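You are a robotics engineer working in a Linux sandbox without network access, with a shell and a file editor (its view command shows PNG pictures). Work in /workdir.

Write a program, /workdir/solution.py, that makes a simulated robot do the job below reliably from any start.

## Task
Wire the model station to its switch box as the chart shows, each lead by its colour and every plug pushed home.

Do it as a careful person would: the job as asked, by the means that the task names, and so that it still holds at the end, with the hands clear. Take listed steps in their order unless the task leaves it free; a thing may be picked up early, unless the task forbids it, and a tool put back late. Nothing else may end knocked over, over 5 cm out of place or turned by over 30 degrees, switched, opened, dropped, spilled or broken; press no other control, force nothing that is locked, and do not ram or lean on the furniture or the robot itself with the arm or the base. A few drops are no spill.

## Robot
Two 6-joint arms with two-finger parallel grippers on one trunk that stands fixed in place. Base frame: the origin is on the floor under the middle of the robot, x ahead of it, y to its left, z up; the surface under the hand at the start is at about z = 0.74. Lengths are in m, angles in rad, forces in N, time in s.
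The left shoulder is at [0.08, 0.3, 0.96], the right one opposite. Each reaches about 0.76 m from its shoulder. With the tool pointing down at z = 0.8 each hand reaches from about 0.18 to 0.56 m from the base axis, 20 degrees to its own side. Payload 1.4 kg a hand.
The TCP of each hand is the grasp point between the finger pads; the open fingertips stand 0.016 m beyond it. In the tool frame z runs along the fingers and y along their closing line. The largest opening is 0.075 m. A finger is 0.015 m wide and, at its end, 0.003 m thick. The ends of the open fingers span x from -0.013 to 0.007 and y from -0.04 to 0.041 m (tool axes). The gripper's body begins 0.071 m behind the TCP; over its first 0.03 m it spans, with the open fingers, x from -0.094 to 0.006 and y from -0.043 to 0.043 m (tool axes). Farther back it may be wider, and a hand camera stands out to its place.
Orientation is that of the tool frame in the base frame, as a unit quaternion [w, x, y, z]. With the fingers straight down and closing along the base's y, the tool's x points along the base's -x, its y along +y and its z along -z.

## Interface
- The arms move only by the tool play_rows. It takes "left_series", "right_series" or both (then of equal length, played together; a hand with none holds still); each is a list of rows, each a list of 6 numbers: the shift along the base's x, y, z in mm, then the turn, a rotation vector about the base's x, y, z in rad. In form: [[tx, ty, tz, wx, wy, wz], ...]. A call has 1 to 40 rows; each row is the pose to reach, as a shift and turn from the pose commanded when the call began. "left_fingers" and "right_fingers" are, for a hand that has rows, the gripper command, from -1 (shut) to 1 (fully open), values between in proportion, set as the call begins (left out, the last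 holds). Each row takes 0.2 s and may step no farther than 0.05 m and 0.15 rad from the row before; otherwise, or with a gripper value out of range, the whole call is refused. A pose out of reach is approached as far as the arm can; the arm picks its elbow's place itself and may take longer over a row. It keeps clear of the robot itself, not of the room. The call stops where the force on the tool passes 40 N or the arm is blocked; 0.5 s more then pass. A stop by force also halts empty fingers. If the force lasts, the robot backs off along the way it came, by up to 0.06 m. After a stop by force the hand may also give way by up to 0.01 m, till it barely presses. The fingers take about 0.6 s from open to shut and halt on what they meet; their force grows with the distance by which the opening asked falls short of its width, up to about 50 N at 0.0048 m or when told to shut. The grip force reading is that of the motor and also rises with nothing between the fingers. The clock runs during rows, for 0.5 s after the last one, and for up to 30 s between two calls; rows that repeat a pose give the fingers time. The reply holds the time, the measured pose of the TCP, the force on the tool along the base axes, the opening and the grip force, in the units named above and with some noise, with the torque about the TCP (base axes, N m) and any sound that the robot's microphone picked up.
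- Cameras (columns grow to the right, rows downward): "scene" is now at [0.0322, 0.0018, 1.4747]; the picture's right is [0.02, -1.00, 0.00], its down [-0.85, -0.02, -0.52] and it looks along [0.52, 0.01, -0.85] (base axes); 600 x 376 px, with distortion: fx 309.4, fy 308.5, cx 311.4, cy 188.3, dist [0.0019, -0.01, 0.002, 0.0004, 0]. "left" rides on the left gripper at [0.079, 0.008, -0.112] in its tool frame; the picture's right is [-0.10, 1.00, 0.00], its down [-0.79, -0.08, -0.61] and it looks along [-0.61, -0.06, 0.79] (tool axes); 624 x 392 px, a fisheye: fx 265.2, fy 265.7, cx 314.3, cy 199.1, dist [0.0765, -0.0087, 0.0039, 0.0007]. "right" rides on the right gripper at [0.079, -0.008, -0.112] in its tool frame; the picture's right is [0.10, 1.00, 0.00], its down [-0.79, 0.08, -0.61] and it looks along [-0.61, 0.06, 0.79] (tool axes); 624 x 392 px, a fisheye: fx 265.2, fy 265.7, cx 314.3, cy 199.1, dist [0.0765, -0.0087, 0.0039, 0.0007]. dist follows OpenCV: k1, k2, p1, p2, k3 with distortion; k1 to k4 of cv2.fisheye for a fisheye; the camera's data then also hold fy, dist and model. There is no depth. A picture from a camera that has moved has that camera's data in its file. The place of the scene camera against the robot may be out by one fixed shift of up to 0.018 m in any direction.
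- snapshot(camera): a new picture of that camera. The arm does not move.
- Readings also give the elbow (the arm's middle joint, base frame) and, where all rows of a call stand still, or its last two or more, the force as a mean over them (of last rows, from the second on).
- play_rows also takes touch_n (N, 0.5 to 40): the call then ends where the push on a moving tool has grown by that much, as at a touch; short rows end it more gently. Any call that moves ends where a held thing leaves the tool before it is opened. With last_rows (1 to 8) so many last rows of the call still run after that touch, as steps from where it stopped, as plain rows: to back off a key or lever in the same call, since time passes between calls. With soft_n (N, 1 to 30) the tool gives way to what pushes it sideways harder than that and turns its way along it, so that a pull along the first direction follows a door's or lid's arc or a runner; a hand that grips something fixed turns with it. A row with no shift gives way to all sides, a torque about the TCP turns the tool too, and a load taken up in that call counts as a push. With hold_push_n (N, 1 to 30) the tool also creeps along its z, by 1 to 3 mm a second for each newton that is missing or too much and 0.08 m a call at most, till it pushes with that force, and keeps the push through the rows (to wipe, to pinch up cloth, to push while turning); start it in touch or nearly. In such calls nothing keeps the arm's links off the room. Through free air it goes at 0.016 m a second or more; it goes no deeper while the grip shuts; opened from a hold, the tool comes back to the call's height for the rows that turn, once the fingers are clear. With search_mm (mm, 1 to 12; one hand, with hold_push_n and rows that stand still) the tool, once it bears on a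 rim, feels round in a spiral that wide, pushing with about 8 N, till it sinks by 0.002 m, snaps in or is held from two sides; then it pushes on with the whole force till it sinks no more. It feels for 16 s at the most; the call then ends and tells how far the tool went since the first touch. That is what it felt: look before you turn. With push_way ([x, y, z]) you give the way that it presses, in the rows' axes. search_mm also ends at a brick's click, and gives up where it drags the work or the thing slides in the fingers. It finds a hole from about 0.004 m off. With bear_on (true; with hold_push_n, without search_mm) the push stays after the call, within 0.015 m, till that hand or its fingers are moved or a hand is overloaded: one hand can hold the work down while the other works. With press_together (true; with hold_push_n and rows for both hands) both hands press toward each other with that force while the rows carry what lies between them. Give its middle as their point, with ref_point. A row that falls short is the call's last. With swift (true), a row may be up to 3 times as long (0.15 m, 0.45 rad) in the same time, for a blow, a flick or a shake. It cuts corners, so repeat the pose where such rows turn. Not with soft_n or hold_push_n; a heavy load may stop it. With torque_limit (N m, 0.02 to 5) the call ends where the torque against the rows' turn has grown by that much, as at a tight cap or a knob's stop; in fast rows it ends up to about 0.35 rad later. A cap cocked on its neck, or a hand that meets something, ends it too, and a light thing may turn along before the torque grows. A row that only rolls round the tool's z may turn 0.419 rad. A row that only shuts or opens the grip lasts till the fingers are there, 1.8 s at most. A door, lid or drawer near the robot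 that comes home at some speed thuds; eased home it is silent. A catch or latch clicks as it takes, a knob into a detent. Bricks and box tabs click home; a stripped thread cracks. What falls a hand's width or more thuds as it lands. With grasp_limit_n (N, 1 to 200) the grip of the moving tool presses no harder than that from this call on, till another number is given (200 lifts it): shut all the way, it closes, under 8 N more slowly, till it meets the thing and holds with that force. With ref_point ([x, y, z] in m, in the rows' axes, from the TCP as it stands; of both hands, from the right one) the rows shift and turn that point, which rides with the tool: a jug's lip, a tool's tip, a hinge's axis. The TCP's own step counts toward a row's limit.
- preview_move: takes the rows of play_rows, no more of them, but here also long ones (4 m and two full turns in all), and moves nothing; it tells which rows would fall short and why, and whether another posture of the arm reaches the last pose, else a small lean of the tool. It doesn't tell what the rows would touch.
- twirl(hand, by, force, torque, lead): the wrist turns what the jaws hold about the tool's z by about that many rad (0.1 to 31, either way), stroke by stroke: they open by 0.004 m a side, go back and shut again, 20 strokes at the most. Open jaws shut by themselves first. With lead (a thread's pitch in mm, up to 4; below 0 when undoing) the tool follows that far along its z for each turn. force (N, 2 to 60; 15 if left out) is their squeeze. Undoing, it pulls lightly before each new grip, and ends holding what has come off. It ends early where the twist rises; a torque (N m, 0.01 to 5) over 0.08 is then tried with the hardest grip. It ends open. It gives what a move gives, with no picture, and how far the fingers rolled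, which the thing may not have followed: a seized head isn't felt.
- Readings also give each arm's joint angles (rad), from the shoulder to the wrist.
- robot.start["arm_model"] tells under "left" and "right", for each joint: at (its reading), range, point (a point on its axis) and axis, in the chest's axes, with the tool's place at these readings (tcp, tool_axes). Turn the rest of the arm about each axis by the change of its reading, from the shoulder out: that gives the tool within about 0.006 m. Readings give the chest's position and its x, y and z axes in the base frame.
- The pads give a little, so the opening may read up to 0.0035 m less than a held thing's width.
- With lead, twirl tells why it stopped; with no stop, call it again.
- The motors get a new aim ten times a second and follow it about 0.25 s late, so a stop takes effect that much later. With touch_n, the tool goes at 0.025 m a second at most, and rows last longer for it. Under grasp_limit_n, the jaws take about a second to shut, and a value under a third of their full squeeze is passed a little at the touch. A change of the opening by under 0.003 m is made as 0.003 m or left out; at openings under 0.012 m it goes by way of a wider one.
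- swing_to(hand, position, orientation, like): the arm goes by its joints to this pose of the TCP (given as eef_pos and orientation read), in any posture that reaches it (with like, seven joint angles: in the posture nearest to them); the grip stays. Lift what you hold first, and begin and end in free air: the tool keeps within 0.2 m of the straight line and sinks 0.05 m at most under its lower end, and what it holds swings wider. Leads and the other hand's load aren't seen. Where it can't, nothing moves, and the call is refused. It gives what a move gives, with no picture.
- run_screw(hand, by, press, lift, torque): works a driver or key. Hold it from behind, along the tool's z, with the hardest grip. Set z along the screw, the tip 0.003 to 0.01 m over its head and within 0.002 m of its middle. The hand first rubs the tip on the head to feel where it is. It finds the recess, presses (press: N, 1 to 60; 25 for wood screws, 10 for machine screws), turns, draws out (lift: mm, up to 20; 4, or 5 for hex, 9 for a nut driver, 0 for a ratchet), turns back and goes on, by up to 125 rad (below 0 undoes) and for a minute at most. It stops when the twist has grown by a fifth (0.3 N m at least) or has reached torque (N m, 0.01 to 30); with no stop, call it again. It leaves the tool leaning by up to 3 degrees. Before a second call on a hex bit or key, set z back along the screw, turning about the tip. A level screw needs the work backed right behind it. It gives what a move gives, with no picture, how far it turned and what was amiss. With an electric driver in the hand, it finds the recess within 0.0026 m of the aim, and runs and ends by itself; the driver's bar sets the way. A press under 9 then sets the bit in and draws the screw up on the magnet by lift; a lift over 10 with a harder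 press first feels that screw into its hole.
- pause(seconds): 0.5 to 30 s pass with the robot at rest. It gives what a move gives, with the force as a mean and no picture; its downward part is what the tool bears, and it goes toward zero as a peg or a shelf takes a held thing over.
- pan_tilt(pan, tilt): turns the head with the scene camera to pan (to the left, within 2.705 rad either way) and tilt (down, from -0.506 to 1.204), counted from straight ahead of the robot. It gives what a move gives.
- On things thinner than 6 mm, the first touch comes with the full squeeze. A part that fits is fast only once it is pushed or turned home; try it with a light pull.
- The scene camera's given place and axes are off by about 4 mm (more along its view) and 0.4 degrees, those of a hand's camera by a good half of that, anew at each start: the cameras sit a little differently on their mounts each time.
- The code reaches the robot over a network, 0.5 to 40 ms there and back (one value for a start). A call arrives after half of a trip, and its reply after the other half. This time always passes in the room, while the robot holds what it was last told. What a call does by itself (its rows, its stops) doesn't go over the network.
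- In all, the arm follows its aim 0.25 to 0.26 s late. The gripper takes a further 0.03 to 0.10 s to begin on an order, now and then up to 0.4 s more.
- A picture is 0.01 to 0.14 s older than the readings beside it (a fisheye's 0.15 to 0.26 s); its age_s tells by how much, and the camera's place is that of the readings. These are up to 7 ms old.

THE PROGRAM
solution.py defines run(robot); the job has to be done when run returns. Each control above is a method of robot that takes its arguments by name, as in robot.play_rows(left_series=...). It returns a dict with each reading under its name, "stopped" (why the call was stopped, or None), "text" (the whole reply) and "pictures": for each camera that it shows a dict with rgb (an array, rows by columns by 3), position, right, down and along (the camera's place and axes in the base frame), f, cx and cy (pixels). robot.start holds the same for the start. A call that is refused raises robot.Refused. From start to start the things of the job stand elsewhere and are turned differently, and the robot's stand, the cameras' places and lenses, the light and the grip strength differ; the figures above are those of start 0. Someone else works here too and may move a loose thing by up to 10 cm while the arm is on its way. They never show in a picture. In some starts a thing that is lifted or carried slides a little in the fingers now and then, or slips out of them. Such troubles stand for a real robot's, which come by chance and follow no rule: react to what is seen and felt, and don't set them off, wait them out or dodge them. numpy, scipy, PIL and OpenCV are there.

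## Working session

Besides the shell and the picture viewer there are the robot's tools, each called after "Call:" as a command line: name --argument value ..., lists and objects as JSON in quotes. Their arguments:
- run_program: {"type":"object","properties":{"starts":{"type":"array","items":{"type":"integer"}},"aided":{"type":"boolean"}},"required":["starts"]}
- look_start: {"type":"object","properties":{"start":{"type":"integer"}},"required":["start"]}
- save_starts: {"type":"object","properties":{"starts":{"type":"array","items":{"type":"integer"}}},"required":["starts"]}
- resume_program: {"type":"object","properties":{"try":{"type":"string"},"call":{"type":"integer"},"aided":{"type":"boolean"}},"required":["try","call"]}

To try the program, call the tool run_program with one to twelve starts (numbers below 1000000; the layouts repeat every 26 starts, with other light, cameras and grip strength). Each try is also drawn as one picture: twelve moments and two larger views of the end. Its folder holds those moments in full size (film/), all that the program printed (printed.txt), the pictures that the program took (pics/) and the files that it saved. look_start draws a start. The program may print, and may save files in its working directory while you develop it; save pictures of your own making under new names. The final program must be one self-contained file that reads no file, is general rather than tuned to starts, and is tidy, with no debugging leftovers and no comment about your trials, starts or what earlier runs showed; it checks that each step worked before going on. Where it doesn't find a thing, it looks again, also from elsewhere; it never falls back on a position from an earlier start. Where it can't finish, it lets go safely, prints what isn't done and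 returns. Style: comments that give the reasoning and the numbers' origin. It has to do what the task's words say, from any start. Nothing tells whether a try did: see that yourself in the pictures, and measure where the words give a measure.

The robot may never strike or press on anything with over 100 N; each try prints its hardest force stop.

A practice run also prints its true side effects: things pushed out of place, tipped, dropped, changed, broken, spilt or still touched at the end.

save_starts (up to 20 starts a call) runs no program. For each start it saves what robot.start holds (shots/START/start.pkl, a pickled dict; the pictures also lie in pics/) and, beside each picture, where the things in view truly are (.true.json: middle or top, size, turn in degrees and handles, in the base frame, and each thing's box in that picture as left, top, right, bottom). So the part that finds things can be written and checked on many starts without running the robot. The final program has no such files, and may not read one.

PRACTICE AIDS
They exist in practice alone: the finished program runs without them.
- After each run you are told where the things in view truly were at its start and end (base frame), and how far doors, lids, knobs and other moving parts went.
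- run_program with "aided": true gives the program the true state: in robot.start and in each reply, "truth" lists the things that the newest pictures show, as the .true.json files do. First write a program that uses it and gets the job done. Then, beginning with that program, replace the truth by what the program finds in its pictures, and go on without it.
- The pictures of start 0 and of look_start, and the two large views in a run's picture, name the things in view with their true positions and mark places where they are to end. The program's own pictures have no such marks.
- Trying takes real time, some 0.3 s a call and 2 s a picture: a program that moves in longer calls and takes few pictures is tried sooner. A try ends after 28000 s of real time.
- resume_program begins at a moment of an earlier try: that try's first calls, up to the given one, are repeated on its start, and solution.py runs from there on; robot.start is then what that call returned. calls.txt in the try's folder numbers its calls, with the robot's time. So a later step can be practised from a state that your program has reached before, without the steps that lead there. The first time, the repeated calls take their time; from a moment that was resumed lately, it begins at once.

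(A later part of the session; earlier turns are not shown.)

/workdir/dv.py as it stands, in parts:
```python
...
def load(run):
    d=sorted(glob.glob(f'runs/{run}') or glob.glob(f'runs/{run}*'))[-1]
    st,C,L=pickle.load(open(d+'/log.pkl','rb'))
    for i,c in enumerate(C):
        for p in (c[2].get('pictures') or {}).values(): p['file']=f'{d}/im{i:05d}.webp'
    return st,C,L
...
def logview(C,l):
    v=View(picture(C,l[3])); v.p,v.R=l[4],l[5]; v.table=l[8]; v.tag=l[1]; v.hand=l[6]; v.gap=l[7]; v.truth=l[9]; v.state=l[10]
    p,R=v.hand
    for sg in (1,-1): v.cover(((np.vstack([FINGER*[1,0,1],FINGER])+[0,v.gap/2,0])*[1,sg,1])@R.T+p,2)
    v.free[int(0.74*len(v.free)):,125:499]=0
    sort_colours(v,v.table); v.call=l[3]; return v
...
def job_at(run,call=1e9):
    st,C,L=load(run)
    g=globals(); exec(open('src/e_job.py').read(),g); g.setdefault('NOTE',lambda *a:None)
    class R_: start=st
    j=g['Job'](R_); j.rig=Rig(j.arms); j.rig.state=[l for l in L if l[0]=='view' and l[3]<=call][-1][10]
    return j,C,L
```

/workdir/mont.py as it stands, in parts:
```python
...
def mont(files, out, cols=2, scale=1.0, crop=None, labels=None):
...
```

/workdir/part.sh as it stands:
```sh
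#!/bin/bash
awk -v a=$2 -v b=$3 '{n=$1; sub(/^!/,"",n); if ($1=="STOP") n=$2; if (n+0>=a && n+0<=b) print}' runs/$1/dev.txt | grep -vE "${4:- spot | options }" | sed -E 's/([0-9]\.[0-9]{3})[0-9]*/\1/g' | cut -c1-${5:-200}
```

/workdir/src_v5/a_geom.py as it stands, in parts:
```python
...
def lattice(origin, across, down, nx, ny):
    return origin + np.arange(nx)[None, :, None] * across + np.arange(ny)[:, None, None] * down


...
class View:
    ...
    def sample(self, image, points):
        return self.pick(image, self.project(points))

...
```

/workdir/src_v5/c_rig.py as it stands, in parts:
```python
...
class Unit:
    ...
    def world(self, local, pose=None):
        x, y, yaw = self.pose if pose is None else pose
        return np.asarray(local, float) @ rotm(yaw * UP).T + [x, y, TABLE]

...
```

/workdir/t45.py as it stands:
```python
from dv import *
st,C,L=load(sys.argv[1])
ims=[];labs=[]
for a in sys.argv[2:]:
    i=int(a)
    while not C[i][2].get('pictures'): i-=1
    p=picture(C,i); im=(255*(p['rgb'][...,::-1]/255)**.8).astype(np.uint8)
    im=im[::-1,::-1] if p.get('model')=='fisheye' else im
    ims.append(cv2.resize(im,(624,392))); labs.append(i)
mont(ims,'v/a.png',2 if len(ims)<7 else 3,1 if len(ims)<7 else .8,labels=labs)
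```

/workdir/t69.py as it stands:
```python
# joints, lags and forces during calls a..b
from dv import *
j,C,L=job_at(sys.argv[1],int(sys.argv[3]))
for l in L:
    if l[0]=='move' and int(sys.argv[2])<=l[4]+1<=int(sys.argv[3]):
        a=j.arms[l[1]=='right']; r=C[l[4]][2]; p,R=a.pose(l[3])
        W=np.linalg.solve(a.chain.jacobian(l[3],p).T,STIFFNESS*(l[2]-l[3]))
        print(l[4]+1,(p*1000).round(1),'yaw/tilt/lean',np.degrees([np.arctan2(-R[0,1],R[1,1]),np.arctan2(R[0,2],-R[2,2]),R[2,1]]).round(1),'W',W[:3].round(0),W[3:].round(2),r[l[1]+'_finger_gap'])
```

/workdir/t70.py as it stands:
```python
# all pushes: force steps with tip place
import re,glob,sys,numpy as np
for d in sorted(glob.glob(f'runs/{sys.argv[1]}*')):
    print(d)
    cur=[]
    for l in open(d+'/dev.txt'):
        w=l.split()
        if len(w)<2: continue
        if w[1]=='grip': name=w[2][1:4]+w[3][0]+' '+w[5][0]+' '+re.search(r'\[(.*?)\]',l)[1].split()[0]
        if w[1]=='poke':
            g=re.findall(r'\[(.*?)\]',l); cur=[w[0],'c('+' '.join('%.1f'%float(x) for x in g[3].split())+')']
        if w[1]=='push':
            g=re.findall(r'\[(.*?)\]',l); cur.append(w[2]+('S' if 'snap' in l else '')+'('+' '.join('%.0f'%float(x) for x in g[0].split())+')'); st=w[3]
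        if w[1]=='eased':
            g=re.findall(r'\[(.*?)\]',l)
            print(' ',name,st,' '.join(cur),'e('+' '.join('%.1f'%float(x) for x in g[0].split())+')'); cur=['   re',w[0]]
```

```bash
cd /workdir && ./part.sh 020_start68 490 505 "spot" 330; python t69.py 020_start68 497 505; python t70.py 020_start32 | grep -E "gre0|blu1" | cut -c1-230; grep -E "inspect (blue 1|green 0)" runs/020_start32/dev.txt | cut -c1-40 | tr '\n' ';'
```

```text
490 push 14 17 [15.3 2.4 0.3] [-10.9 -0.9 0.1]  rock
491 push 17 17 [15.2 2.9 0.6] [-16.0 0.8 -0.1]  
492 push 17 17 [15.6 2.9 0.7] [-14.1 -0.5 -0.4]  rock
493 eased [14.2 -0.4 -0.3] 0.011  5.7
497 options ((red 3.6))
497 grip (red 1) red left body 0.008 [31.0 10.0 30.0] True [0.215 0.346 0.745] 49 (0 0 1 1 0 0) 
499 hover [0.210 0.346 0.746] [0.660 0.751 0.000] 0.863
501 plug [0.211 0.347 0.744] [45.5 6.3] -2.508 0.814 (([0.232 0.340 0.746] 90) ([0.309 0.176 0.758] 90))
!501 red1: the plug lies out of this grip's reach
STOP 503 ["left hand out of reach, approached as far as the arm can: row 9 (row 9: the arm would meet the robot's body; short by 0.003 m and 0.14 rad)"]
!503 red1: the arm was stopped
STOP 504 ["left hand out of reach, approached as far as the arm can: row 1 (row 1: the arm would meet the robot's body; short by 0.035 m and 0.0 rad)"]
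!504 red1: the arm was stopped
STOP 505 ["left hand out of reach, approached as far as the arm can: row 1 (row 1: the arm would meet the robot's body; short by 0.036 m and 0.0 rad)"]
!505 red1: the arm was stopped
498 [215.6 338.7 849.8] yaw/tilt/lean [78.6 -3.1  9.9] W [-3.  1. -0.] [-0.14 -0.68 -0.26] 0.0379
500 [210.9 338.1 784.4] yaw/tilt/lean [78.6 -2.6  9.5] W [ 2. -3. -3.] [0.7  0.61 0.27] 0.0379
502 [209.2 338.2 823.4] yaw/tilt/lean [78.5 -3.2 10.1] W [-3.  1.  2.] [-0.42 -0.81 -0.31] 0.0379
503 [189.6 327.8 845. ] yaw/tilt/lean [28.4 -2.4 19. ] W [ 20. 105.  32.] [-22.3    3.3  -10.19] 0.075
504 [189.6 327.8 845. ] yaw/tilt/lean [28.4 -2.4 19. ] W [323. 241. 110.] [-45.59  73.39  25.78] 0.075
505 [189.6 327.8 845. ] yaw/tilt/lean [28.4 -2.4 19. ] W [323. 241. 110.] [-45.59  73.39  25.78] 0.075
  gre0 l 15.0 22 649 c(8.8 0.8 -0.2) 11(10 1 -0) 14(12 2 0) 14(13 1 -1) 17(13 2 -1) 17(13 1 -1) 20(13 2 -1) 20(13 2 -1) 22(14 2 -1) 22(14 2 -1) e(13.2 -0.6 -1.0)
  gre0 l 15.0 23    re 659 11(14 2 0) 14(14 3 0) 14(15 2 0) 17(14 2 1) 17(14 2 1) 20(14 3 0) 20(15 3 0) 23(15 3 0) 23(15 3 1) e(14.1 0.5 -0.2)
  gre0 l 15.0 23    re 676 11(13 3 0) 14(13 3 0) 14(13 3 -0) 17(14 3 -0) 17(14 3 -0) 20(14 3 -0) 20(14 3 0) 23(14 4 -0) 23(14 3 -0) e(13.9 1.0 -0.5)
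  gre0 l 15.0 23    re 703 11(14 2 0) 14(15 3 0) 14(15 3 0) 17(15 3 0) 17(15 3 1) 20(15 3 0) 20(15 3 1) 23(15 4 0) 23(16 3 1) e(15.8 1.1 -0.1)
  blu1 l 35.0 23 895 c(9.2 2.4 1.0) 11(10 3 1) 14(11 3 1) 14S(15 2 -0) e(15.3 1.6 -0.4)
  blu1 l 35.0 23    re 900 11(14 2 0) 14(13 3 0) 14(14 2 0) 17(14 3 0) 17(14 3 0) 20(14 3 0) 20(14 3 0) 23(14 3 0) 23(14 3 0) e(14.3 1.2 -0.2)
  blu1 l 35.0 23    re 937 11(14 2 0) 14(14 2 0) 14(14 2 0) 17(14 2 0) 17(14 2 0) 20(14 3 0) 20(15 3 0) 23(15 3 1) 23(15 3 0) e(14.4 0.7 -0.2)
  blu1 l 35.0 23    re 950 11(13 2 0) 14(12 2 0) 14(13 2 0) 17(13 2 0) 17(13 2 0) 20(13 3 0) 20(13 3 0) 23(13 3 0) 23(14 3 -0) e(13.5 0.7 -0.2)
  blu1 l 35.0 23    re 995 11(14 2 0) 14(14 3 1) 14(15 3 0) 17(15 3 1) 17(15 3 1) 20(15 4 1) 20(15 3 1) 23(15 3 1) 23(15 3 1) e(14.7 1.2 0.3)
  blu1 l 35.0 23    re 1012 11(13 2 0) 14(13 2 0) 14(14 2 -0) 17(14 2 -0) 17(14 2 0) 20(14 3 -0) 20(14 3 -0) 23(14 3 0) 23(14 3 -0) e(14.0 0.8 -0.5)
  blu1 l 35.0 23    re 1059 11(15 2 0) 14(15 3 0) 14(15 3 0) 17(15 3 0) 17(15 3 0) 20(15 3 0) 20(16 3 1) 23(16 3 1) 23(16 3 1) e(15.5 1.3 0.2)
  blu1 l 35.0 23    re 1074 11(14 2 0) 14(14 3 0) 14(14 2 0) 17(14 3 0) 17(14 3 0) 20(14 3 0) 20(14 3 0) 23(14 4 0) 23(15 3 0) e(13.8 1.2 -0.3)
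  blu1 l 35.0 23    re 1117 11(14 2 0) 14(14 2 0) 14(14 2 0) 17(14 2 0) 17(14 2 1) 20(14 2 1) 20(14 2 1) 23(14 2 0) 23(14 2 0) e(13.9 0.1 0.3)
680 inspect green 0 [2.5 2.0] 0.9851 Tru;682 inspect green 0 [3.0 2.0] 0.9294 Tru;684 inspect green 0 [2.0 2.0] 0.9874 Tru;911 inspect green 0 [2.0 2.0] 0.9714 Tru;913 inspect green 0 [2.0 2.0] 0.9836 Tru;915 inspect green 0 [2.5 2.0] 0.9394 Tru;917 inspect green 0 [1.5 2.0] 0.9838 Tru;954 inspect blue 1 [2.0 2.0] 0.904 True;967 inspect green 0 [2.0 2.0] 0.9772 Tru;969 inspect green 0 [2.0 2.0] 0.9856 Tru;971 inspect green 0 [2.5 2.0] 0.9374 Tru;973 inspect green 0 [1.5 2.0] 0.986 True;1016 inspect blue 1 [1.5 2.0] 0.9005 Tru;1029 inspect green 0 [2.0 2.0] 0.9763 Tr;1031 inspect green 0 [2.0 2.0] 0.9847 Tr;1033 inspect green 0 [2.5 2.0] 0.9229 Tr;1035 inspect green 0 [1.5 2.0] 0.9812 Tr;1078 inspect blue 1 [1.0 2.0] 0.8954 Tru;1091 inspect green 0 [2.0 2.0] 0.9737 Tr;1093 inspect green 0 [1.5 2.0] 0.98 True;1095 inspect green 0 [2.5 2.0] 0.9248 Tr;1097 inspect green 0 [1.5 2.0] 0.9821 Tr;1135 inspect blue 1 [2.0 2.0] 0.8986 Tru;
```

```bash
cd /workdir && ./part.sh 020_start32 612 712 "spot|push" 200;  ./part.sh 020_start32 895 935 "spot|push" 200; python t45.py 020_start32 640 680 684 686
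```

```text
613 down [-1.2 0.2 1.5] [-1.9 -0.3 6.0]
615 held [-0.019 0.000 0.017] [-0.965 0.000 0.259] 0.011
635 touch [-2.5 17.0 -1.5] [-6.2 -0.2 0.2]
636 nose [-0.019 0.000 0.017] [-0.022 -0.000 0.020] 0.037 True (([0.345 0.009 0.755] 89) ([0.362 0.208 0.746] 90))
649 poke [0.000 0.000] [0.359 -0.787 -0.231] [5.2 0.5 -0.0] [8.8 0.8 -0.2] 0.567 [-9.3 1.1 0.0]
659 eased [13.2 -0.6 -1.0] 0.011  11.4
676 eased [14.1 0.5 -0.2] 0.011  7.9
680 inspect green 0 [2.5 2.0] 0.985 True
682 inspect green 0 [3.0 2.0] 0.929 True
684 inspect green 0 [2.0 2.0] 0.987 True
703 eased [13.9 1.0 -0.5] 0.011  7.5
895 poke [0.000 0.000] [-0.280 -0.110 -0.428] [5.3 1.9 1.0] [9.2 2.4 1.0] 1.564 [-8.6 1.3 -1.0]
900 eased [15.3 1.6 -0.4] 0.011 : snap 4.3
905 inspect orange 1 [0.0 2.0] 0.918 True
905 inspect purple 1 [0.0 2.0] 0.994 True
907 inspect purple 0 [0.0 2.0] 0.946 True
907 inspect black 0 [0.0 2.0] 0.809 True
907 inspect orange 0 [0.0 2.0] 0.884 True
909 inspect green 1 [0.0 2.0] 0.525 True
909 inspect black 1 [1.5 2.0] 0.892 True
911 inspect blue 0 [0.0 2.0] 0.998 True
911 inspect green 0 [2.0 2.0] 0.971 True
911 inspect yellow 0 [0.5 2.0] 0.72 True
913 inspect green 0 [2.0 2.0] 0.983 True
915 inspect green 0 [2.5 2.0] 0.939 True
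917 inspect green 0 [1.5 2.0] 0.983 True
```

View /workdir/v/a.png

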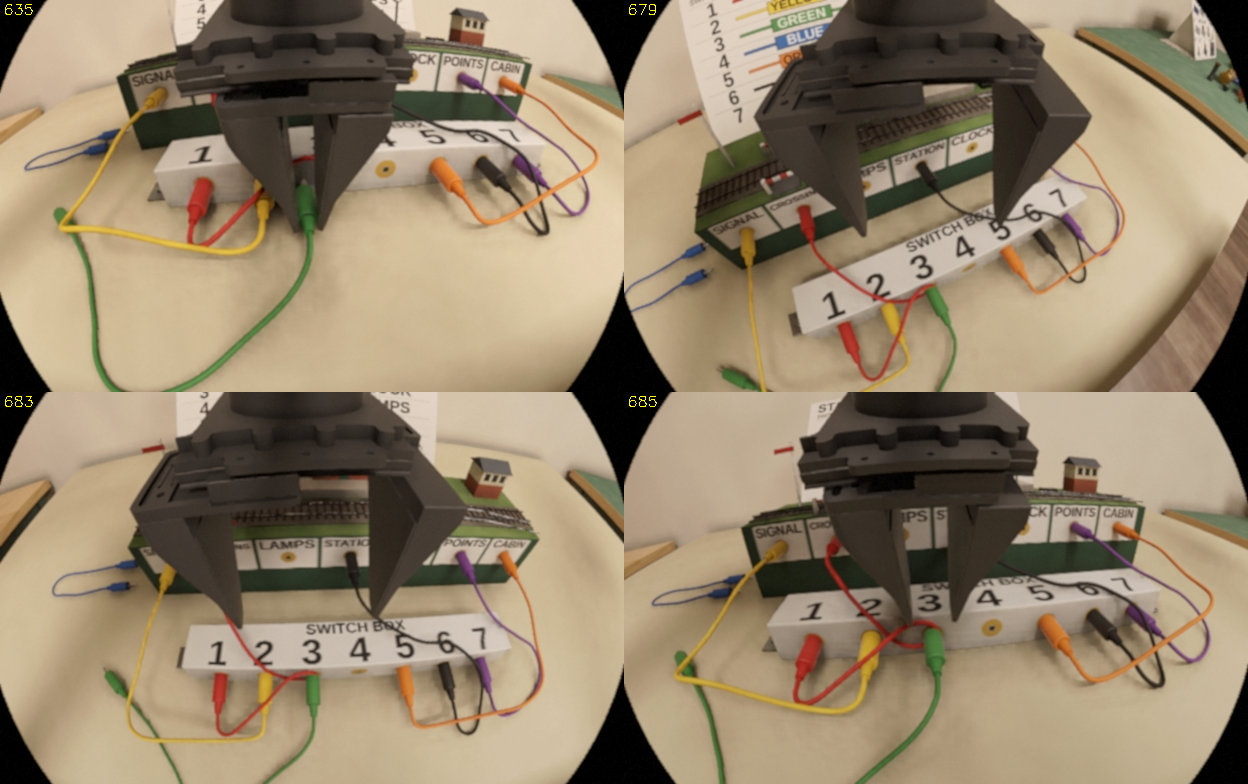

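```bash
cd /workdir && cat t67.py t66.py; python t67.py $(for s in 54 60 68 71 73 27 31 32 33 35 37 38; do echo 020_start$s; done); for s in 60 71 32 38 35 33; do echo == $s; grep -E "^[0-9]+ (grip \(red|bed \(red)" runs/020_start$s/dev.txt | cut -c1-150; done
```

```text
# view of the box front from the inspect pictures at the end
from dv import *
ims=[];labs=[]
for run in sys.argv[1:]:
    upto=1e9
    if ':' in run: run,upto=run.split(':')
    j,C,L=job_at(run); b=j.rig.box
    V=[l for l in L if l[0]=='view' and l[3]<=float(upto) and l[7]>.06][-7:]
    c=b.world([-.05,-.02,0.02])
    def q(l):
        d=unit(c-l[4]); return -d[2]+(d@l[5][:,2])
    l=max(V,key=q); v=View(picture(C,l[3])); v.p,v.R=l[4],l[5]
    pts=b.world(lattice(np.array([.13,.22,.025]),np.array([0,-.001,0]),np.array([-.001,0,0]),450,250))
    ims.append((255*(v.sample(v.rgb,pts)[...,::-1]/255)**.7).astype(np.uint8)); labs.append(f'{run[-3:]}:{l[3]}')
mont(ims,'v/a.png',3,1,labels=labs)
# top-down rectified views: t66.py RUN:call ... ; window around box end
from dv import *
ims=[];labs=[];cache={}
for a in sys.argv[1:]:
    if ':' in a: run,a=a.split(':')
    if run not in cache: cache[run]=load(run)
    st,C,L=cache[run]; l=[l for l in L if l[0]=='view' and l[3]<=int(a)][-1]
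    v=View(picture(C,l[3])); v.p,v.R=l[4],l[5]
    d=l[6][1]@unit([-.25,0,1]); c=v.p+d*(TABLE-v.p[2])/d[2]
    pts=lattice(np.r_[c[:2]+.17,LYING],np.array([0,-.001,0]),np.array([-.001,0,0]),340,340)
    ims.append((255*(v.sample(v.rgb,pts)[...,::-1]/255)**.7).astype(np.uint8)); labs.append(f'{run[-2:]}:{l[3]} c={c[0]:.2f},{c[1]:.2f}')
mont(ims,'v/a.png',4,1,labels=labs)
== 60
404 grip (red 0) green left body 0.008 [35.0 0.0 0.0] False [0.3591 0.1839 0.7460] -106 (0 0 0 0 0 0) 
432 grip (red 0) red left body 0.008 [0.0000 0.0000 0.0000] True [0.2351 0.1469 0.7460] -81 (0 0 1 2 0 0) hoist
445 bed (red 1) ([0.2379 -0.0471 0.7460] -62.57) 1.51
489 grip (red 1) red left body 0.008 [35.0 0.0 -40.0] True [0.2501 -0.0513 0.7459] -36 (0 0 1 1 0 0) 
623 bed (red 1) ([0.3557 0.1642 0.7460] -30) 0.845
638 grip (red 1) red left body 0.008 [35.0 0.0 0.0] True [0.3639 0.1637 0.7460] 16 (0 0 2 2 0 0) 
== 71
428 grip (red 0) red left body 0.008 [0.0000 0.0000 0.0000] True [0.2426 0.1507 0.7460] -111 (0 0 1 1 0 0) hoist
441 bed (red 1) ([0.2744 0.3002 0.7460] 57.74) 0.5108
483 grip (red 1) red left body 0.008 [35.0 0.0 10.0] True [0.2787 0.2981 0.7461] 54 (0 0 0 1 0 0) 
== 32
386 grip (red 0) red left body 0.0045 [15.0 0.0 -10.0] True [0.2339 0.2743 0.7460] -69 (3 1 12 12 0 0) hoist
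399 bed (red 1) ([0.2665 -0.0246 0.7460] -69.83) 0.9264
442 grip (red 1) red left body 0.008 [35.0 0.0 -10.0] True [0.2685 -0.0667 0.7460] -59 (0 0 1 1 0 0) 
== 38
471 grip (red 0) red left body 0.008 [25.0 0.0 0.0] True [0.2684 0.1689 0.7460] -99 (0 0 1 1 0 0) hoist
484 bed (red 1) ([0.2681 0.0185 0.7460] -71.36) 0.3244
526 grip (red 1) red left body 0.008 [35.0 0.0 -20.0] True [0.2598 0.0297 0.7460] -46 (0 0 1 1 0 0) 
== 35
437 grip (red 0) red left body 0.0045 [-7.0 0.0 10.0] True [0.3306 0.3657 0.7460] -114 (9 2 4 1 0 0) hoist
450 bed (red 1) ([0.3767 0.3590 0.7460] 49.3) 0.1726
521 grip (red 1) red left body 0.008 [35.0 0.0 0.0] True [0.3800 0.3627 0.7460] 54 (0 0 0 1 0 0) 
== 33
411 grip (red 0) red left body 0.008 [0.0 0.0 10.0] True [0.3095 0.3602 0.7460] -112 (0 0 12 12 0 0) 
463 grip (red 1) red left body 0.008 [35.0 0.0 0.0] True [0.3656 0.3254 0.7460] 55 (0 0 0 1 7 8) 
```

View /workdir/v/a.png

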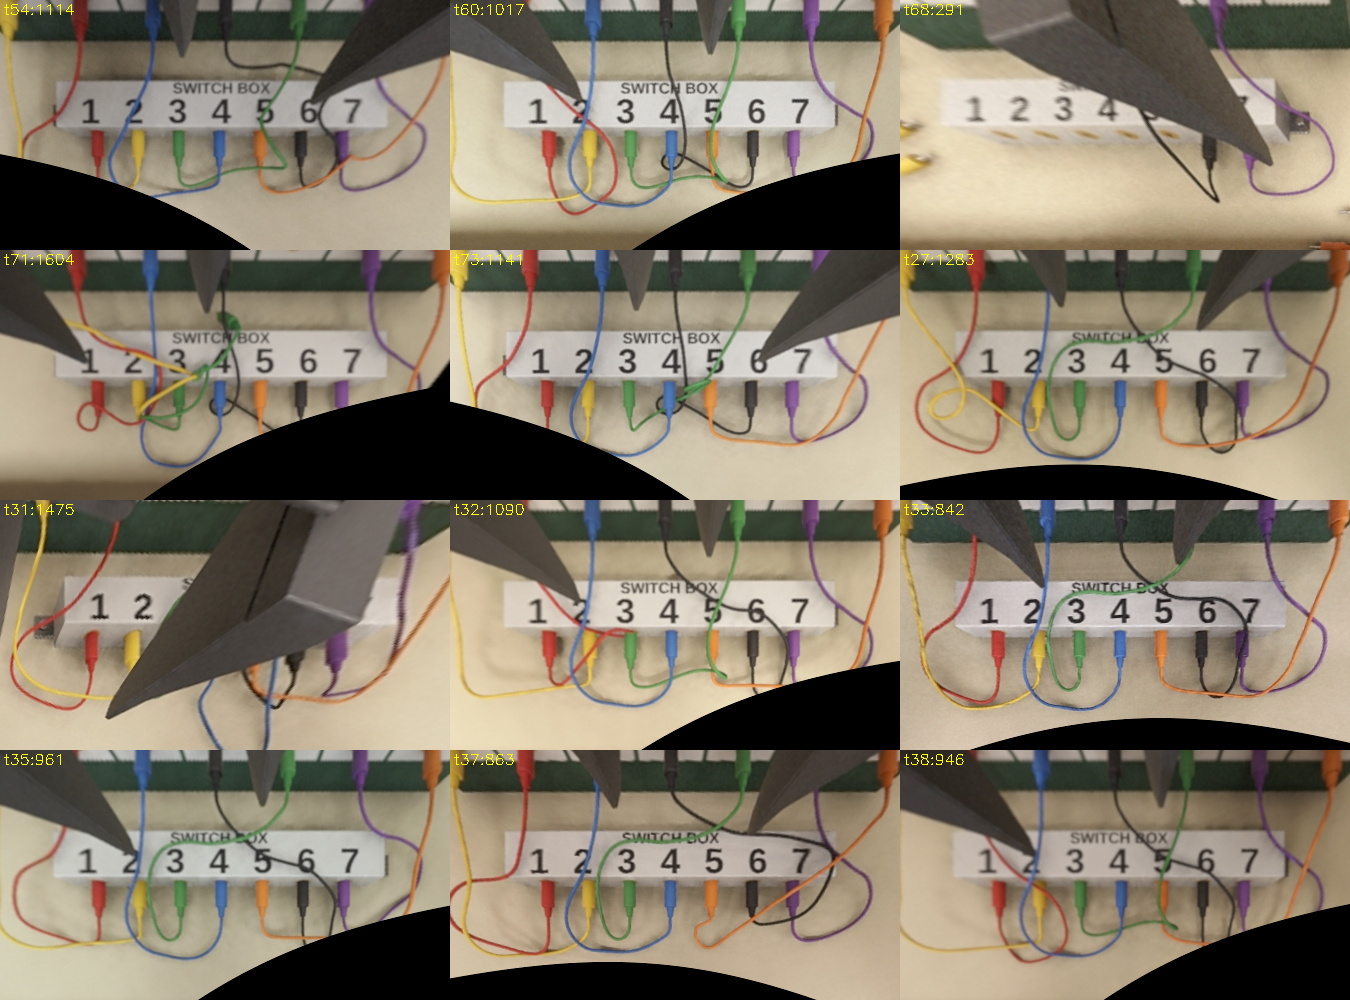

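```bash
cd /workdir && grep -E "^[0-9]+ (grip|bed)|^!" runs/020_start71/dev.txt | sed -n 1,32p | cut -c1-135; grep -E "^[0-9]+ (nose|hover) " runs/020_start71/dev.txt | awk '{printf "%s%s ", $1, substr($2,1,1)}'; echo;  python t45.py 020_start71 549 554 604 609 661 666
```

```text
54 grip (purple 0) purple right body 0.008 [35.0 0.0 0.0] False [0.4657 -0.3824 0.7460] 75 (0 0 0 1 0 0) 
68 bed (purple 0) ([0.4236 -0.3683 0.7460] 0) 2.41
82 grip (purple 0) purple right body 0.008 [-7.0 0.0 -10.0] True [0.4224 -0.3633 0.7460] 10 (0 0 1 1 0 0) 
150 grip (purple 1) purple right body 0.008 [35.0 0.0 0.0] True [0.3721 -0.3787 0.7459] -46 (2 5 2 3 12 12) 
206 grip (black 0) black right body 0.008 [-7.0 0.0 0.0] True [0.3204 -0.3527 0.7460] 92 (0 0 0 0 0 0) 
269 grip (black 1) black right body 0.008 [35.0 0.0 0.0] True [0.3283 -0.3349 0.7460] -41 (0 0 0 0 0 0) 
323 grip (orange 0) orange right body 0.008 [0.0 0.0 -10.0] True [0.2575 -0.4263 0.7460] 90 (0 0 1 1 0 0) hoist
336 bed (orange 1) ([0.3667 -0.3051 0.7460] -40.23) 0.3837
380 grip (orange 1) orange right body 0.008 [35.0 0.0 0.0] True [0.3571 -0.3159 0.7460] -38 (0 0 1 2 0 0) 
428 grip (red 0) red left body 0.008 [0.0000 0.0000 0.0000] True [0.2426 0.1507 0.7460] -111 (0 0 1 1 0 0) hoist
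441 bed (red 1) ([0.2744 0.3002 0.7460] 57.74) 0.5108
483 grip (red 1) red left body 0.008 [35.0 0.0 10.0] True [0.2787 0.2981 0.7461] 54 (0 0 0 1 0 0) 
534 grip (yellow 0) yellow left body 0.008 [0.0 0.0 10.0] True [0.3223 0.2913 0.7461] -116 (1 2 10 12 7 12) hoist
547 bed (yellow 1) ([0.4102 0.2136 0.7460] 33.73) 0.4325
602 grip (yellow 1) yellow left pin 0.0045 [0.0 0.0 -10.0] False [0.4294 0.2185 0.7460] 73 (12 12 2 0 2 3) 
615 bed (yellow 1) ([0.2711 0.2400 0.7460] 60) 1.714
631 grip (yellow 1) yellow left body 0.008 [35.0 0.0 0.0] True [0.2828 0.2415 0.7460] 76 (4 4 1 2 12 12) 
686 grip (green 0) green left body 0.008 [0.0000 0.0000 0.0000] True [0.3431 0.2152 0.7460] 42 (0 0 0 1 0 0) hoist
699 bed (green 1) ([0.3102 0.2178 0.7460] 51.29) 0.1129
!825 green0: the pin does not find the hole
825 bed (green 0) ([0.3082 0.1779 0.7460] 0) 2.298
843 grip (green 0) green left body 0.008 [0.0000 0.0000 0.0000] True [0.3057 0.1733 0.7460] -4 (1 0 12 11 6 6) hoist
856 bed (green 1) ([0.3891 0.1943 0.7460] 38.3) 0.1185
!984 green0: the pin does not find the hole
984 bed (green 0) ([0.2229 0.0617 0.7460] -90) 2.334
1000 grip (green 0) green left body 0.008 [0.0000 0.0000 0.0000] True [0.2217 0.0611 0.7460] -82 (0 0 1 1 0 0) hoist
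1013 bed (green 1) ([0.2894 0.2189 0.7460] 54.57) 0.1972
1056 grip (green 1) green left body 0.008 [35.0 0.0 0.0] True [0.3534 0.1589 0.7460] 34 (0 0 0 0 12 12) 
!1060 green1: the plug is not where it was
1061 grip (green 1) green left body 0.008 [35.0 0.0 0.0] True [0.3416 0.1625 0.7460] 44 (2 3 12 12 9 12) 
!1065 green1: the plug is not where it was
1066 grip (green 1) green left body 0.008 [35.0 0.0 0.0] True [0.3372 0.1636 0.7460] 44 (3 5 12 12 11 12) 
57h 84h 117n 152h 184n 208h 245n 271h 301n 325h 358n 382h 407n 430h 463n 485h 514n 536h 569n 604h 633h 664n 688h 721n 845h 879n 1002h 1036n 1058h 1063h 1068h 1073h 1080h 1087h 1130h 1157h 1191n 1217h 1247n 1270h 1312h 1354h 1425h 1430h 1437h 1459h 1476h 1489h 1511h 1600h 
```

View /workdir/v/a.png

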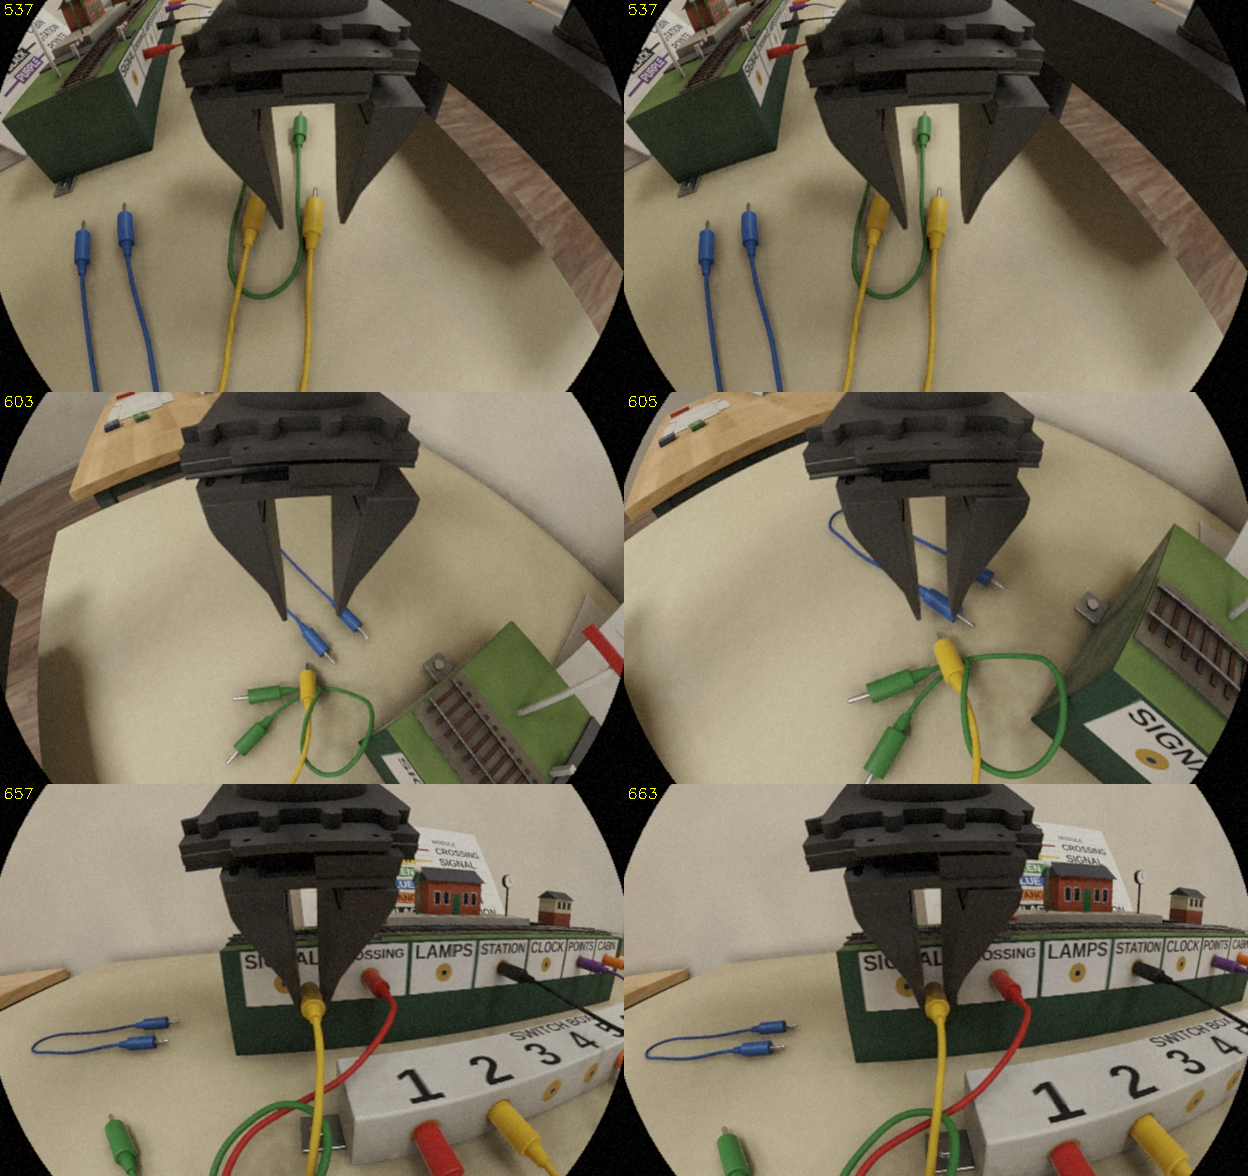

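```bash
cd /workdir && cat > t78.py <<'E'
# overlaps between leads by truth corners
import json,glob,numpy as np,cv2
for s in range(26):
    T={}
    for f in glob.glob(f'shots/{s}/pics/*.true.json'):
        for t in json.load(open(f))['things']:
            if 'lead' in t['name'] and 'corners' in t: T[t['name'][:-5]]=t
    o=[]
    K=list(T)
    for i,a in enumerate(K):
        for b in K[i+1:]:
            A=cv2.intersectConvexConvex(*[np.float32(T[k]['corners'])[:,:2]*100 for k in (a,b)])[0]
            if A>0: o.append((a,b,round(A,1)))
    print(s,len(K),o,{k:T[k]['top_z'] for k in K if T[k]['top_z']>.747})
E
python t78.py; cat t42.py; python t42.py $(seq 0 25)
```

```text
0 6 [('red', 'yellow', 9.7), ('orange', 'black', 8.6)] {'red': 0.751, 'black': 0.749}
1 6 [('orange', 'black', 0.0)] {}
2 6 [] {}
3 6 [('orange', 'black', 4.0)] {}
4 6 [] {}
5 6 [] {}
6 6 [] {'yellow': 0.749}
7 6 [] {'yellow': 0.75}
8 6 [] {}
9 6 [] {}
10 6 [('orange', 'black', 7.0)] {'black': 0.757}
11 6 [('orange', 'black', 1.1)] {}
12 6 [('red', 'yellow', 5.4)] {'red': 0.748}
13 6 [('red', 'yellow', 1.9)] {'red': 0.756}
14 6 [] {}
15 6 [('red', 'yellow', 2.2)] {}
16 6 [] {}
17 6 [] {'yellow': 0.751}
18 6 [('orange', 'black', 2.3)] {}
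19 6 [('yellow', 'green', 6.8)] {}
20 6 [] {'green': 0.751}
21 6 [('yellow', 'green', 2.9)] {}
22 6 [] {}
23 6 [] {}
24 6 [] {}
25 6 [('red', 'yellow', 1.7)] {'orange': 0.75}
from dv import *
P=pickle.load(open('poses.pkl','rb'))
ims=[]
rig=Rig([None,None])
S=[int(a) for a in sys.argv[1:]]
for s in S:
    st=pickle.load(open(f'shots/{s}/start.pkl','rb'))
    v=View(st['pictures']['scene']); rig.set(P[s])
    pts=rig.box.world(lattice(np.array([0.30,0.46,0]),np.array([0,-0.002,0]),np.array([-0.002,0,0]),460,250))
    im=(255*(v.sample(v.rgb,pts)[...,::-1]/255)**.8).astype(np.uint8).copy()
    ims.append(im)
mont(ims,'v/a.png',3,1,labels=S)Traceback (most recent call last):
  File "/workdir/t42.py", line 4, in <module>
    rig=Rig([None,None])
  File "<string>", line 146, in __init__
  File "<string>", line 154, in state
AttributeError: 'NoneType' object has no attribute 'errors' and no __dict__ for setting new attributes
```

```bash
cd /workdir && cat > t79.py <<'E'
# mosaics of first survey: t79.py RUN[:from:to] ...
from dv import *
ims=[];labs=[]
for run in sys.argv[1:]:
    run,*w=run.split(':'); a,b=map(int,w or (0,56))
    j,C,L=job_at(run); bx=j.rig.box
    pts=bx.world(lattice(np.array([.27,.49,.004]),np.array([0,-.0014,0]),np.array([-.0014,0,0]),700,320))
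    out=np.zeros((320,700,3),np.float32); best=np.zeros((320,700))
    for l in [l for l in L if l[0]=='view' and a<=l[3]<=b and l[7]>.06]:
        v=logview(C,l); r=v.p-pts; q=r[...,2]/np.linalg.norm(r,axis=-1)**3*(v.sample(cv2.erode(v.free,np.ones((15,15))),pts)>0)
        m=q>best; out[m]=v.sample(v.shares,pts)[m]; best[m]=q[m]
    ims.append(np.clip(out[...,::-1]*215,0,255).astype(np.uint8)); labs.append(f'{run[-2:]} L{int(run.split("start")[1])%26}')
mont(ims,'v/a.png',2,1,labels=labs)
E
python t79.py 019_start26 019_start29 018_start10 020_start38 019_start44 019_start45 020_start71 020_start73 020_start32 020_start33
```

```text
(no output)
```

View /workdir/v/a.png

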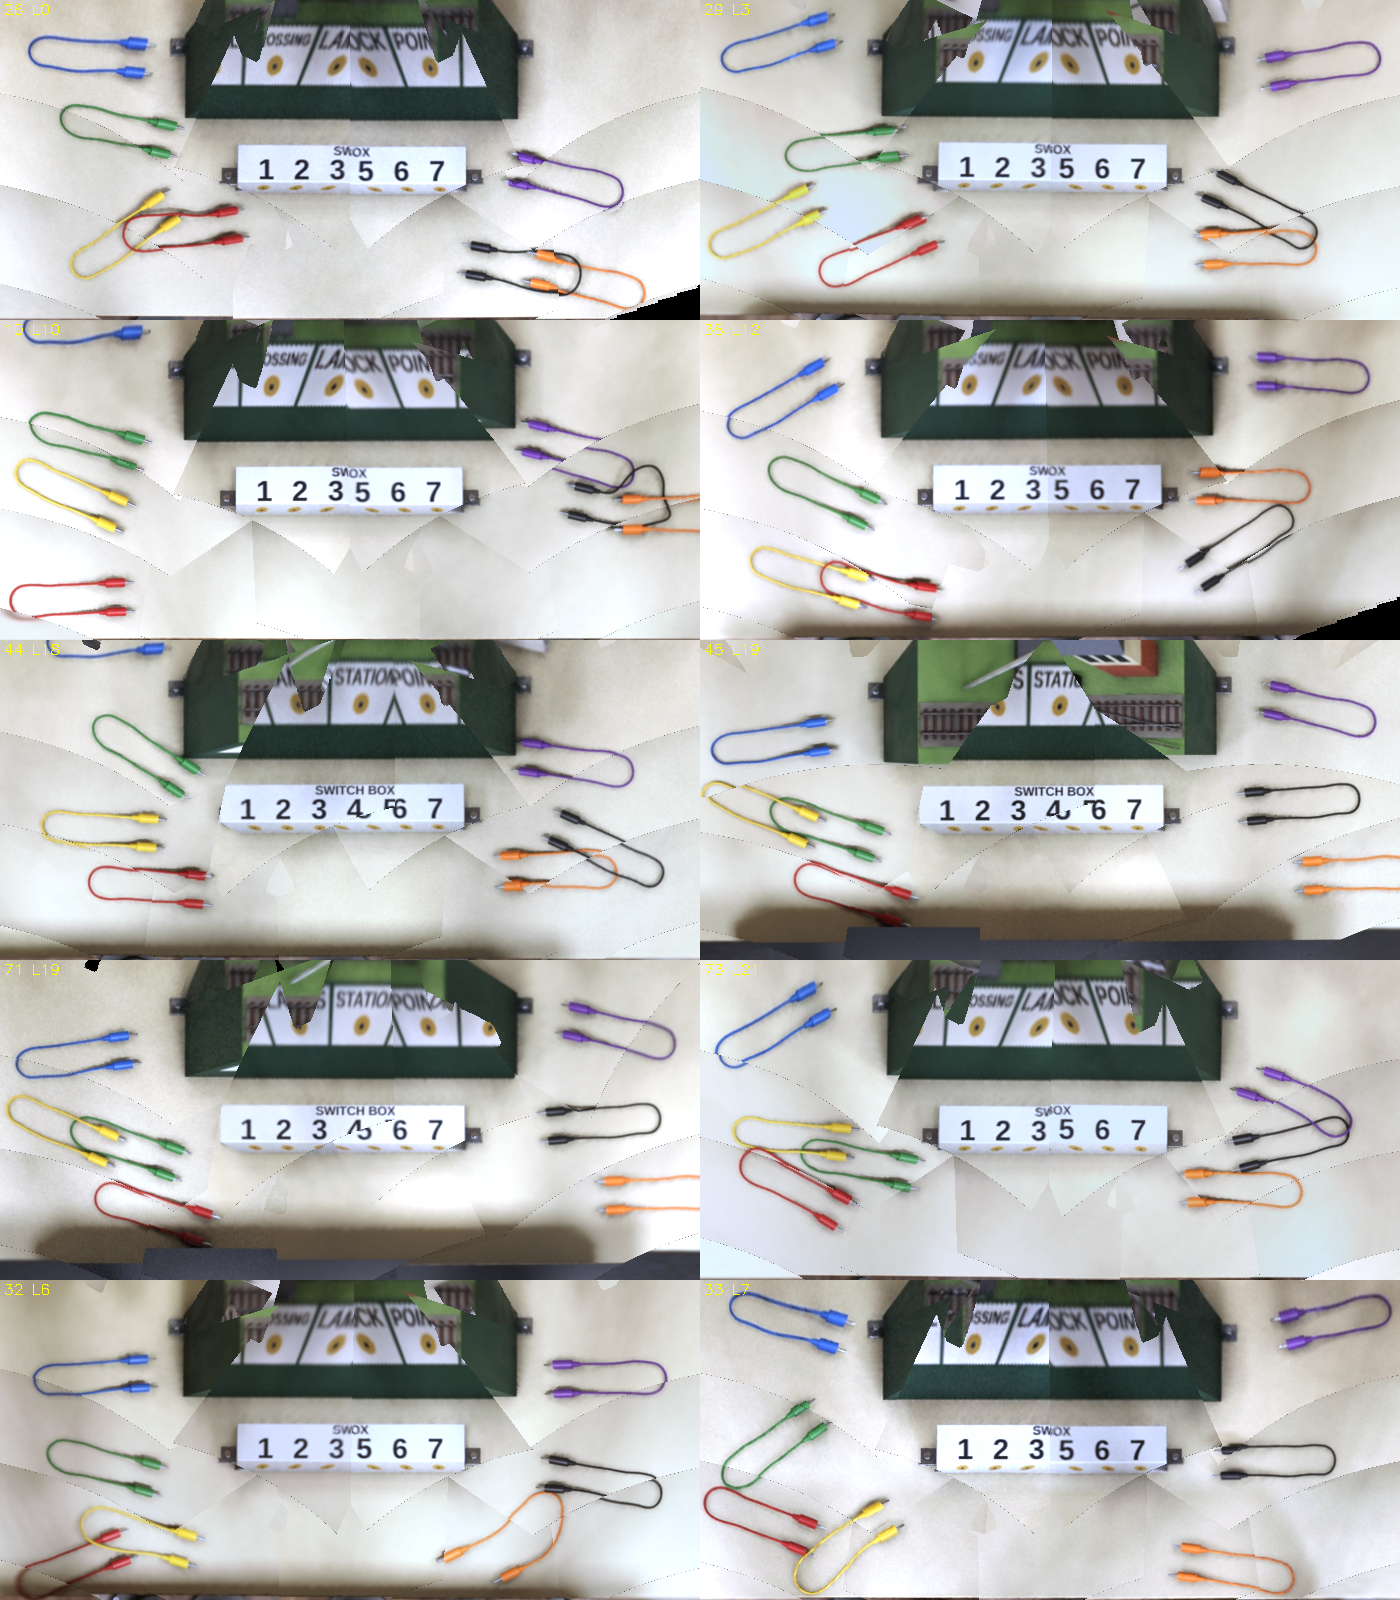

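```bash
cd /workdir && for s in 31 54 60 73 27 32 33 35 37 38; do echo == $s; grep -E "^[0-9]+ (grip|bed) \(blue" runs/020_start$s/dev.txt | cut -c1-135 | head -12; done; python t45.py 020_start31 770 810 835 850
```

```text
== 31
775 grip (blue 0) blue left body 0.008 [25.0 0.0 0.0] True [0.5460 0.3821 0.7460] -87 (0 0 0 0 0 0) hoist
788 bed (blue 1) ([0.2898 -0.0641 0.7460] -62.72) 2.846
== 54
985 grip (blue 0) blue left body 0.008 [35.0 10.0 0.0] True [0.5995 0.4042 0.7460] -83 (0 0 0 1 0 0) hoist
989 grip (blue 0) blue left body 0.008 [35.0 10.0 20.0] True [0.6380 0.4102 0.7460] -83 (0 0 1 4 0 0) hoist
996 grip (blue 0) blue left body 0.008 [35.0 10.0 0.0] True [0.5996 0.4036 0.7460] -84 (0 0 1 2 0 0) hoist
1002 grip (blue 0) blue left body 0.008 [35.0 10.0 20.0] True [0.6383 0.4105 0.7460] -82 (0 0 1 3 0 0) hoist
1015 bed (blue 1) ([0.4149 0.3419 0.7460] 50.37) 1.393
1058 grip (blue 1) blue left body 0.008 [35.0 0.0 0.0] True [0.4211 0.3482 0.7460] 42 (0 0 0 1 0 0) 
== 60
899 grip (blue 0) blue left body 0.008 [0.0000 0.0000 0.0000] True [0.4880 0.2720 0.7460] -90 (0 0 0 0 0 0) hoist
912 bed (blue 1) ([0.3148 0.1945 0.7460] 50.54) 0.452
957 grip (blue 1) blue left body 0.008 [35.0 0.0 0.0] True [0.3265 0.1762 0.7460] 49 (0 0 0 0 3 2) 
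== 73
825 grip (blue 0) blue left body 0.008 [35.0 10.0 0.0] True [0.6376 0.4463 0.7460] -60 (0 0 0 1 0 0) hoist
830 grip (blue 0) blue left body 0.008 [40.0 10.0 20.0] True [0.6712 0.4690 0.7460] -61 (0 0 1 4 0 0) hoist
835 grip (blue 0) blue left body 0.008 [35.0 10.0 0.0] True [0.6389 0.4460 0.7460] -59 (0 0 0 1 0 0) hoist
840 grip (blue 0) blue left body 0.008 [40.0 10.0 20.0] True [0.6708 0.4693 0.7460] -61 (0 0 2 4 0 0) hoist
845 grip (blue 0) blue left body 0.008 [35.0 10.0 10.0] True [0.6391 0.4460 0.7460] -59 (0 0 0 1 0 0) hoist
858 grip (blue 0) blue left body 0.008 [40.0 10.0 20.0] True [0.6709 0.4697 0.7460] -60 (0 0 2 5 0 0) hoist
863 grip (blue 0) blue left body 0.008 [35.0 10.0 0.0] True [0.6392 0.4458 0.7460] -59 (0 0 0 1 0 0) hoist
868 grip (blue 0) blue left body 0.008 [40.0 10.0 20.0] True [0.6710 0.4693 0.7460] -61 (0 0 2 5 0 0) hoist
873 grip (blue 0) blue left body 0.008 [35.0 10.0 0.0] True [0.6387 0.4463 0.7460] -59 (0 0 0 1 0 0) hoist
878 grip (blue 0) blue left body 0.008 [40.0 10.0 20.0] True [0.6716 0.4689 0.7459] -60 (0 0 1 3 0 0) hoist
883 grip (blue 0) blue left cord 0.008 [35.0 10.0 0.0] False [0.6387 0.4460 0.7460] -59 (0 0 0 1 0 0) 
904 grip (blue 0) blue left pin 0.008 [35.0 10.0 10.0] False [0.6379 0.4464 0.7460] -60 (0 0 0 1 0 0) 
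== 27
1107 grip (blue 0) blue left body 0.008 [15.0 0.0 20.0] True [0.5672 0.2988 0.7460] -123 (0 0 0 0 0 0) hoist
1120 bed (blue 1) ([0.3118 0.1983 0.7460] 66.6) 1.003
1213 grip (blue 1) blue left body 0.008 [35.0 0.0 0.0] True [0.3172 0.2096 0.7460] 68 (0 0 0 0 0 0) 
1227 grip (blue 1) blue left body 0.008 [35.0 0.0 0.0] True [0.3170 0.2087 0.7460] 69 (0 0 1 1 0 0) 
== 32
788 grip (blue 0) blue left body 0.008 [15.0 0.0 0.0] True [0.4771 0.2539 0.7460] -87 (0 0 0 0 0 0) hoist
801 bed (blue 1) ([0.3218 0.1756 0.7460] 56.52) 0.4372
853 grip (blue 1) blue left body 0.008 [35.0 0.0 0.0] True [0.3526 0.1821 0.7460] 60 (0 0 0 0 12 12) 
== 33
727 grip (blue 0) blue left body 0.008 [35.0 10.0 10.0] True [0.5951 0.3158 0.7460] -107 (0 0 0 1 0 0) hoist
740 bed (blue 1) ([0.3175 0.2249 0.7460] 66.91) 1.132
783 grip (blue 1) blue left body 0.008 [35.0 0.0 0.0] True [0.3227 0.2372 0.7461] 78 (0 0 0 0 0 0) 
== 35
820 grip (blue 0) blue left body 0.008 [0.0 10.0 10.0] True [0.5942 0.3278 0.7460] -116 (0 0 0 0 0 0) hoist
833 bed (blue 1) ([0.3158 0.2363 0.7460] 59.09) 1.393
904 grip (blue 1) blue left body 0.0045 [35.0 0.0 0.0] True [0.3286 0.2190 0.7460] 61 (1 0 0 0 5 0) 
== 37
747 grip (blue 0) blue left body 0.008 [15.0 0.0 20.0] True [0.5487 0.3534 0.7460] -121 (0 0 0 0 0 0) hoist
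760 bed (blue 1) ([0.4064 0.2464 0.7460] 50.94) 0.3943
803 grip (blue 1) blue left body 0.008 [35.0 0.0 0.0] True [0.4298 0.2467 0.7460] 68 (0 0 0 0 0 0) 
== 38
801 grip (blue 0) blue left body 0.008 [25.0 0.0 0.0] True [0.5379 0.2975 0.7459] -65 (0 0 0 0 0 0) hoist
814 bed (blue 1) ([0.3719 0.2340 0.7460] 49.23) 0.4324
857 grip (blue 1) blue left body 0.008 [35.0 0.0 0.0] True [0.3839 0.2235 0.7460] 54 (0 0 0 0 0 0) 
```

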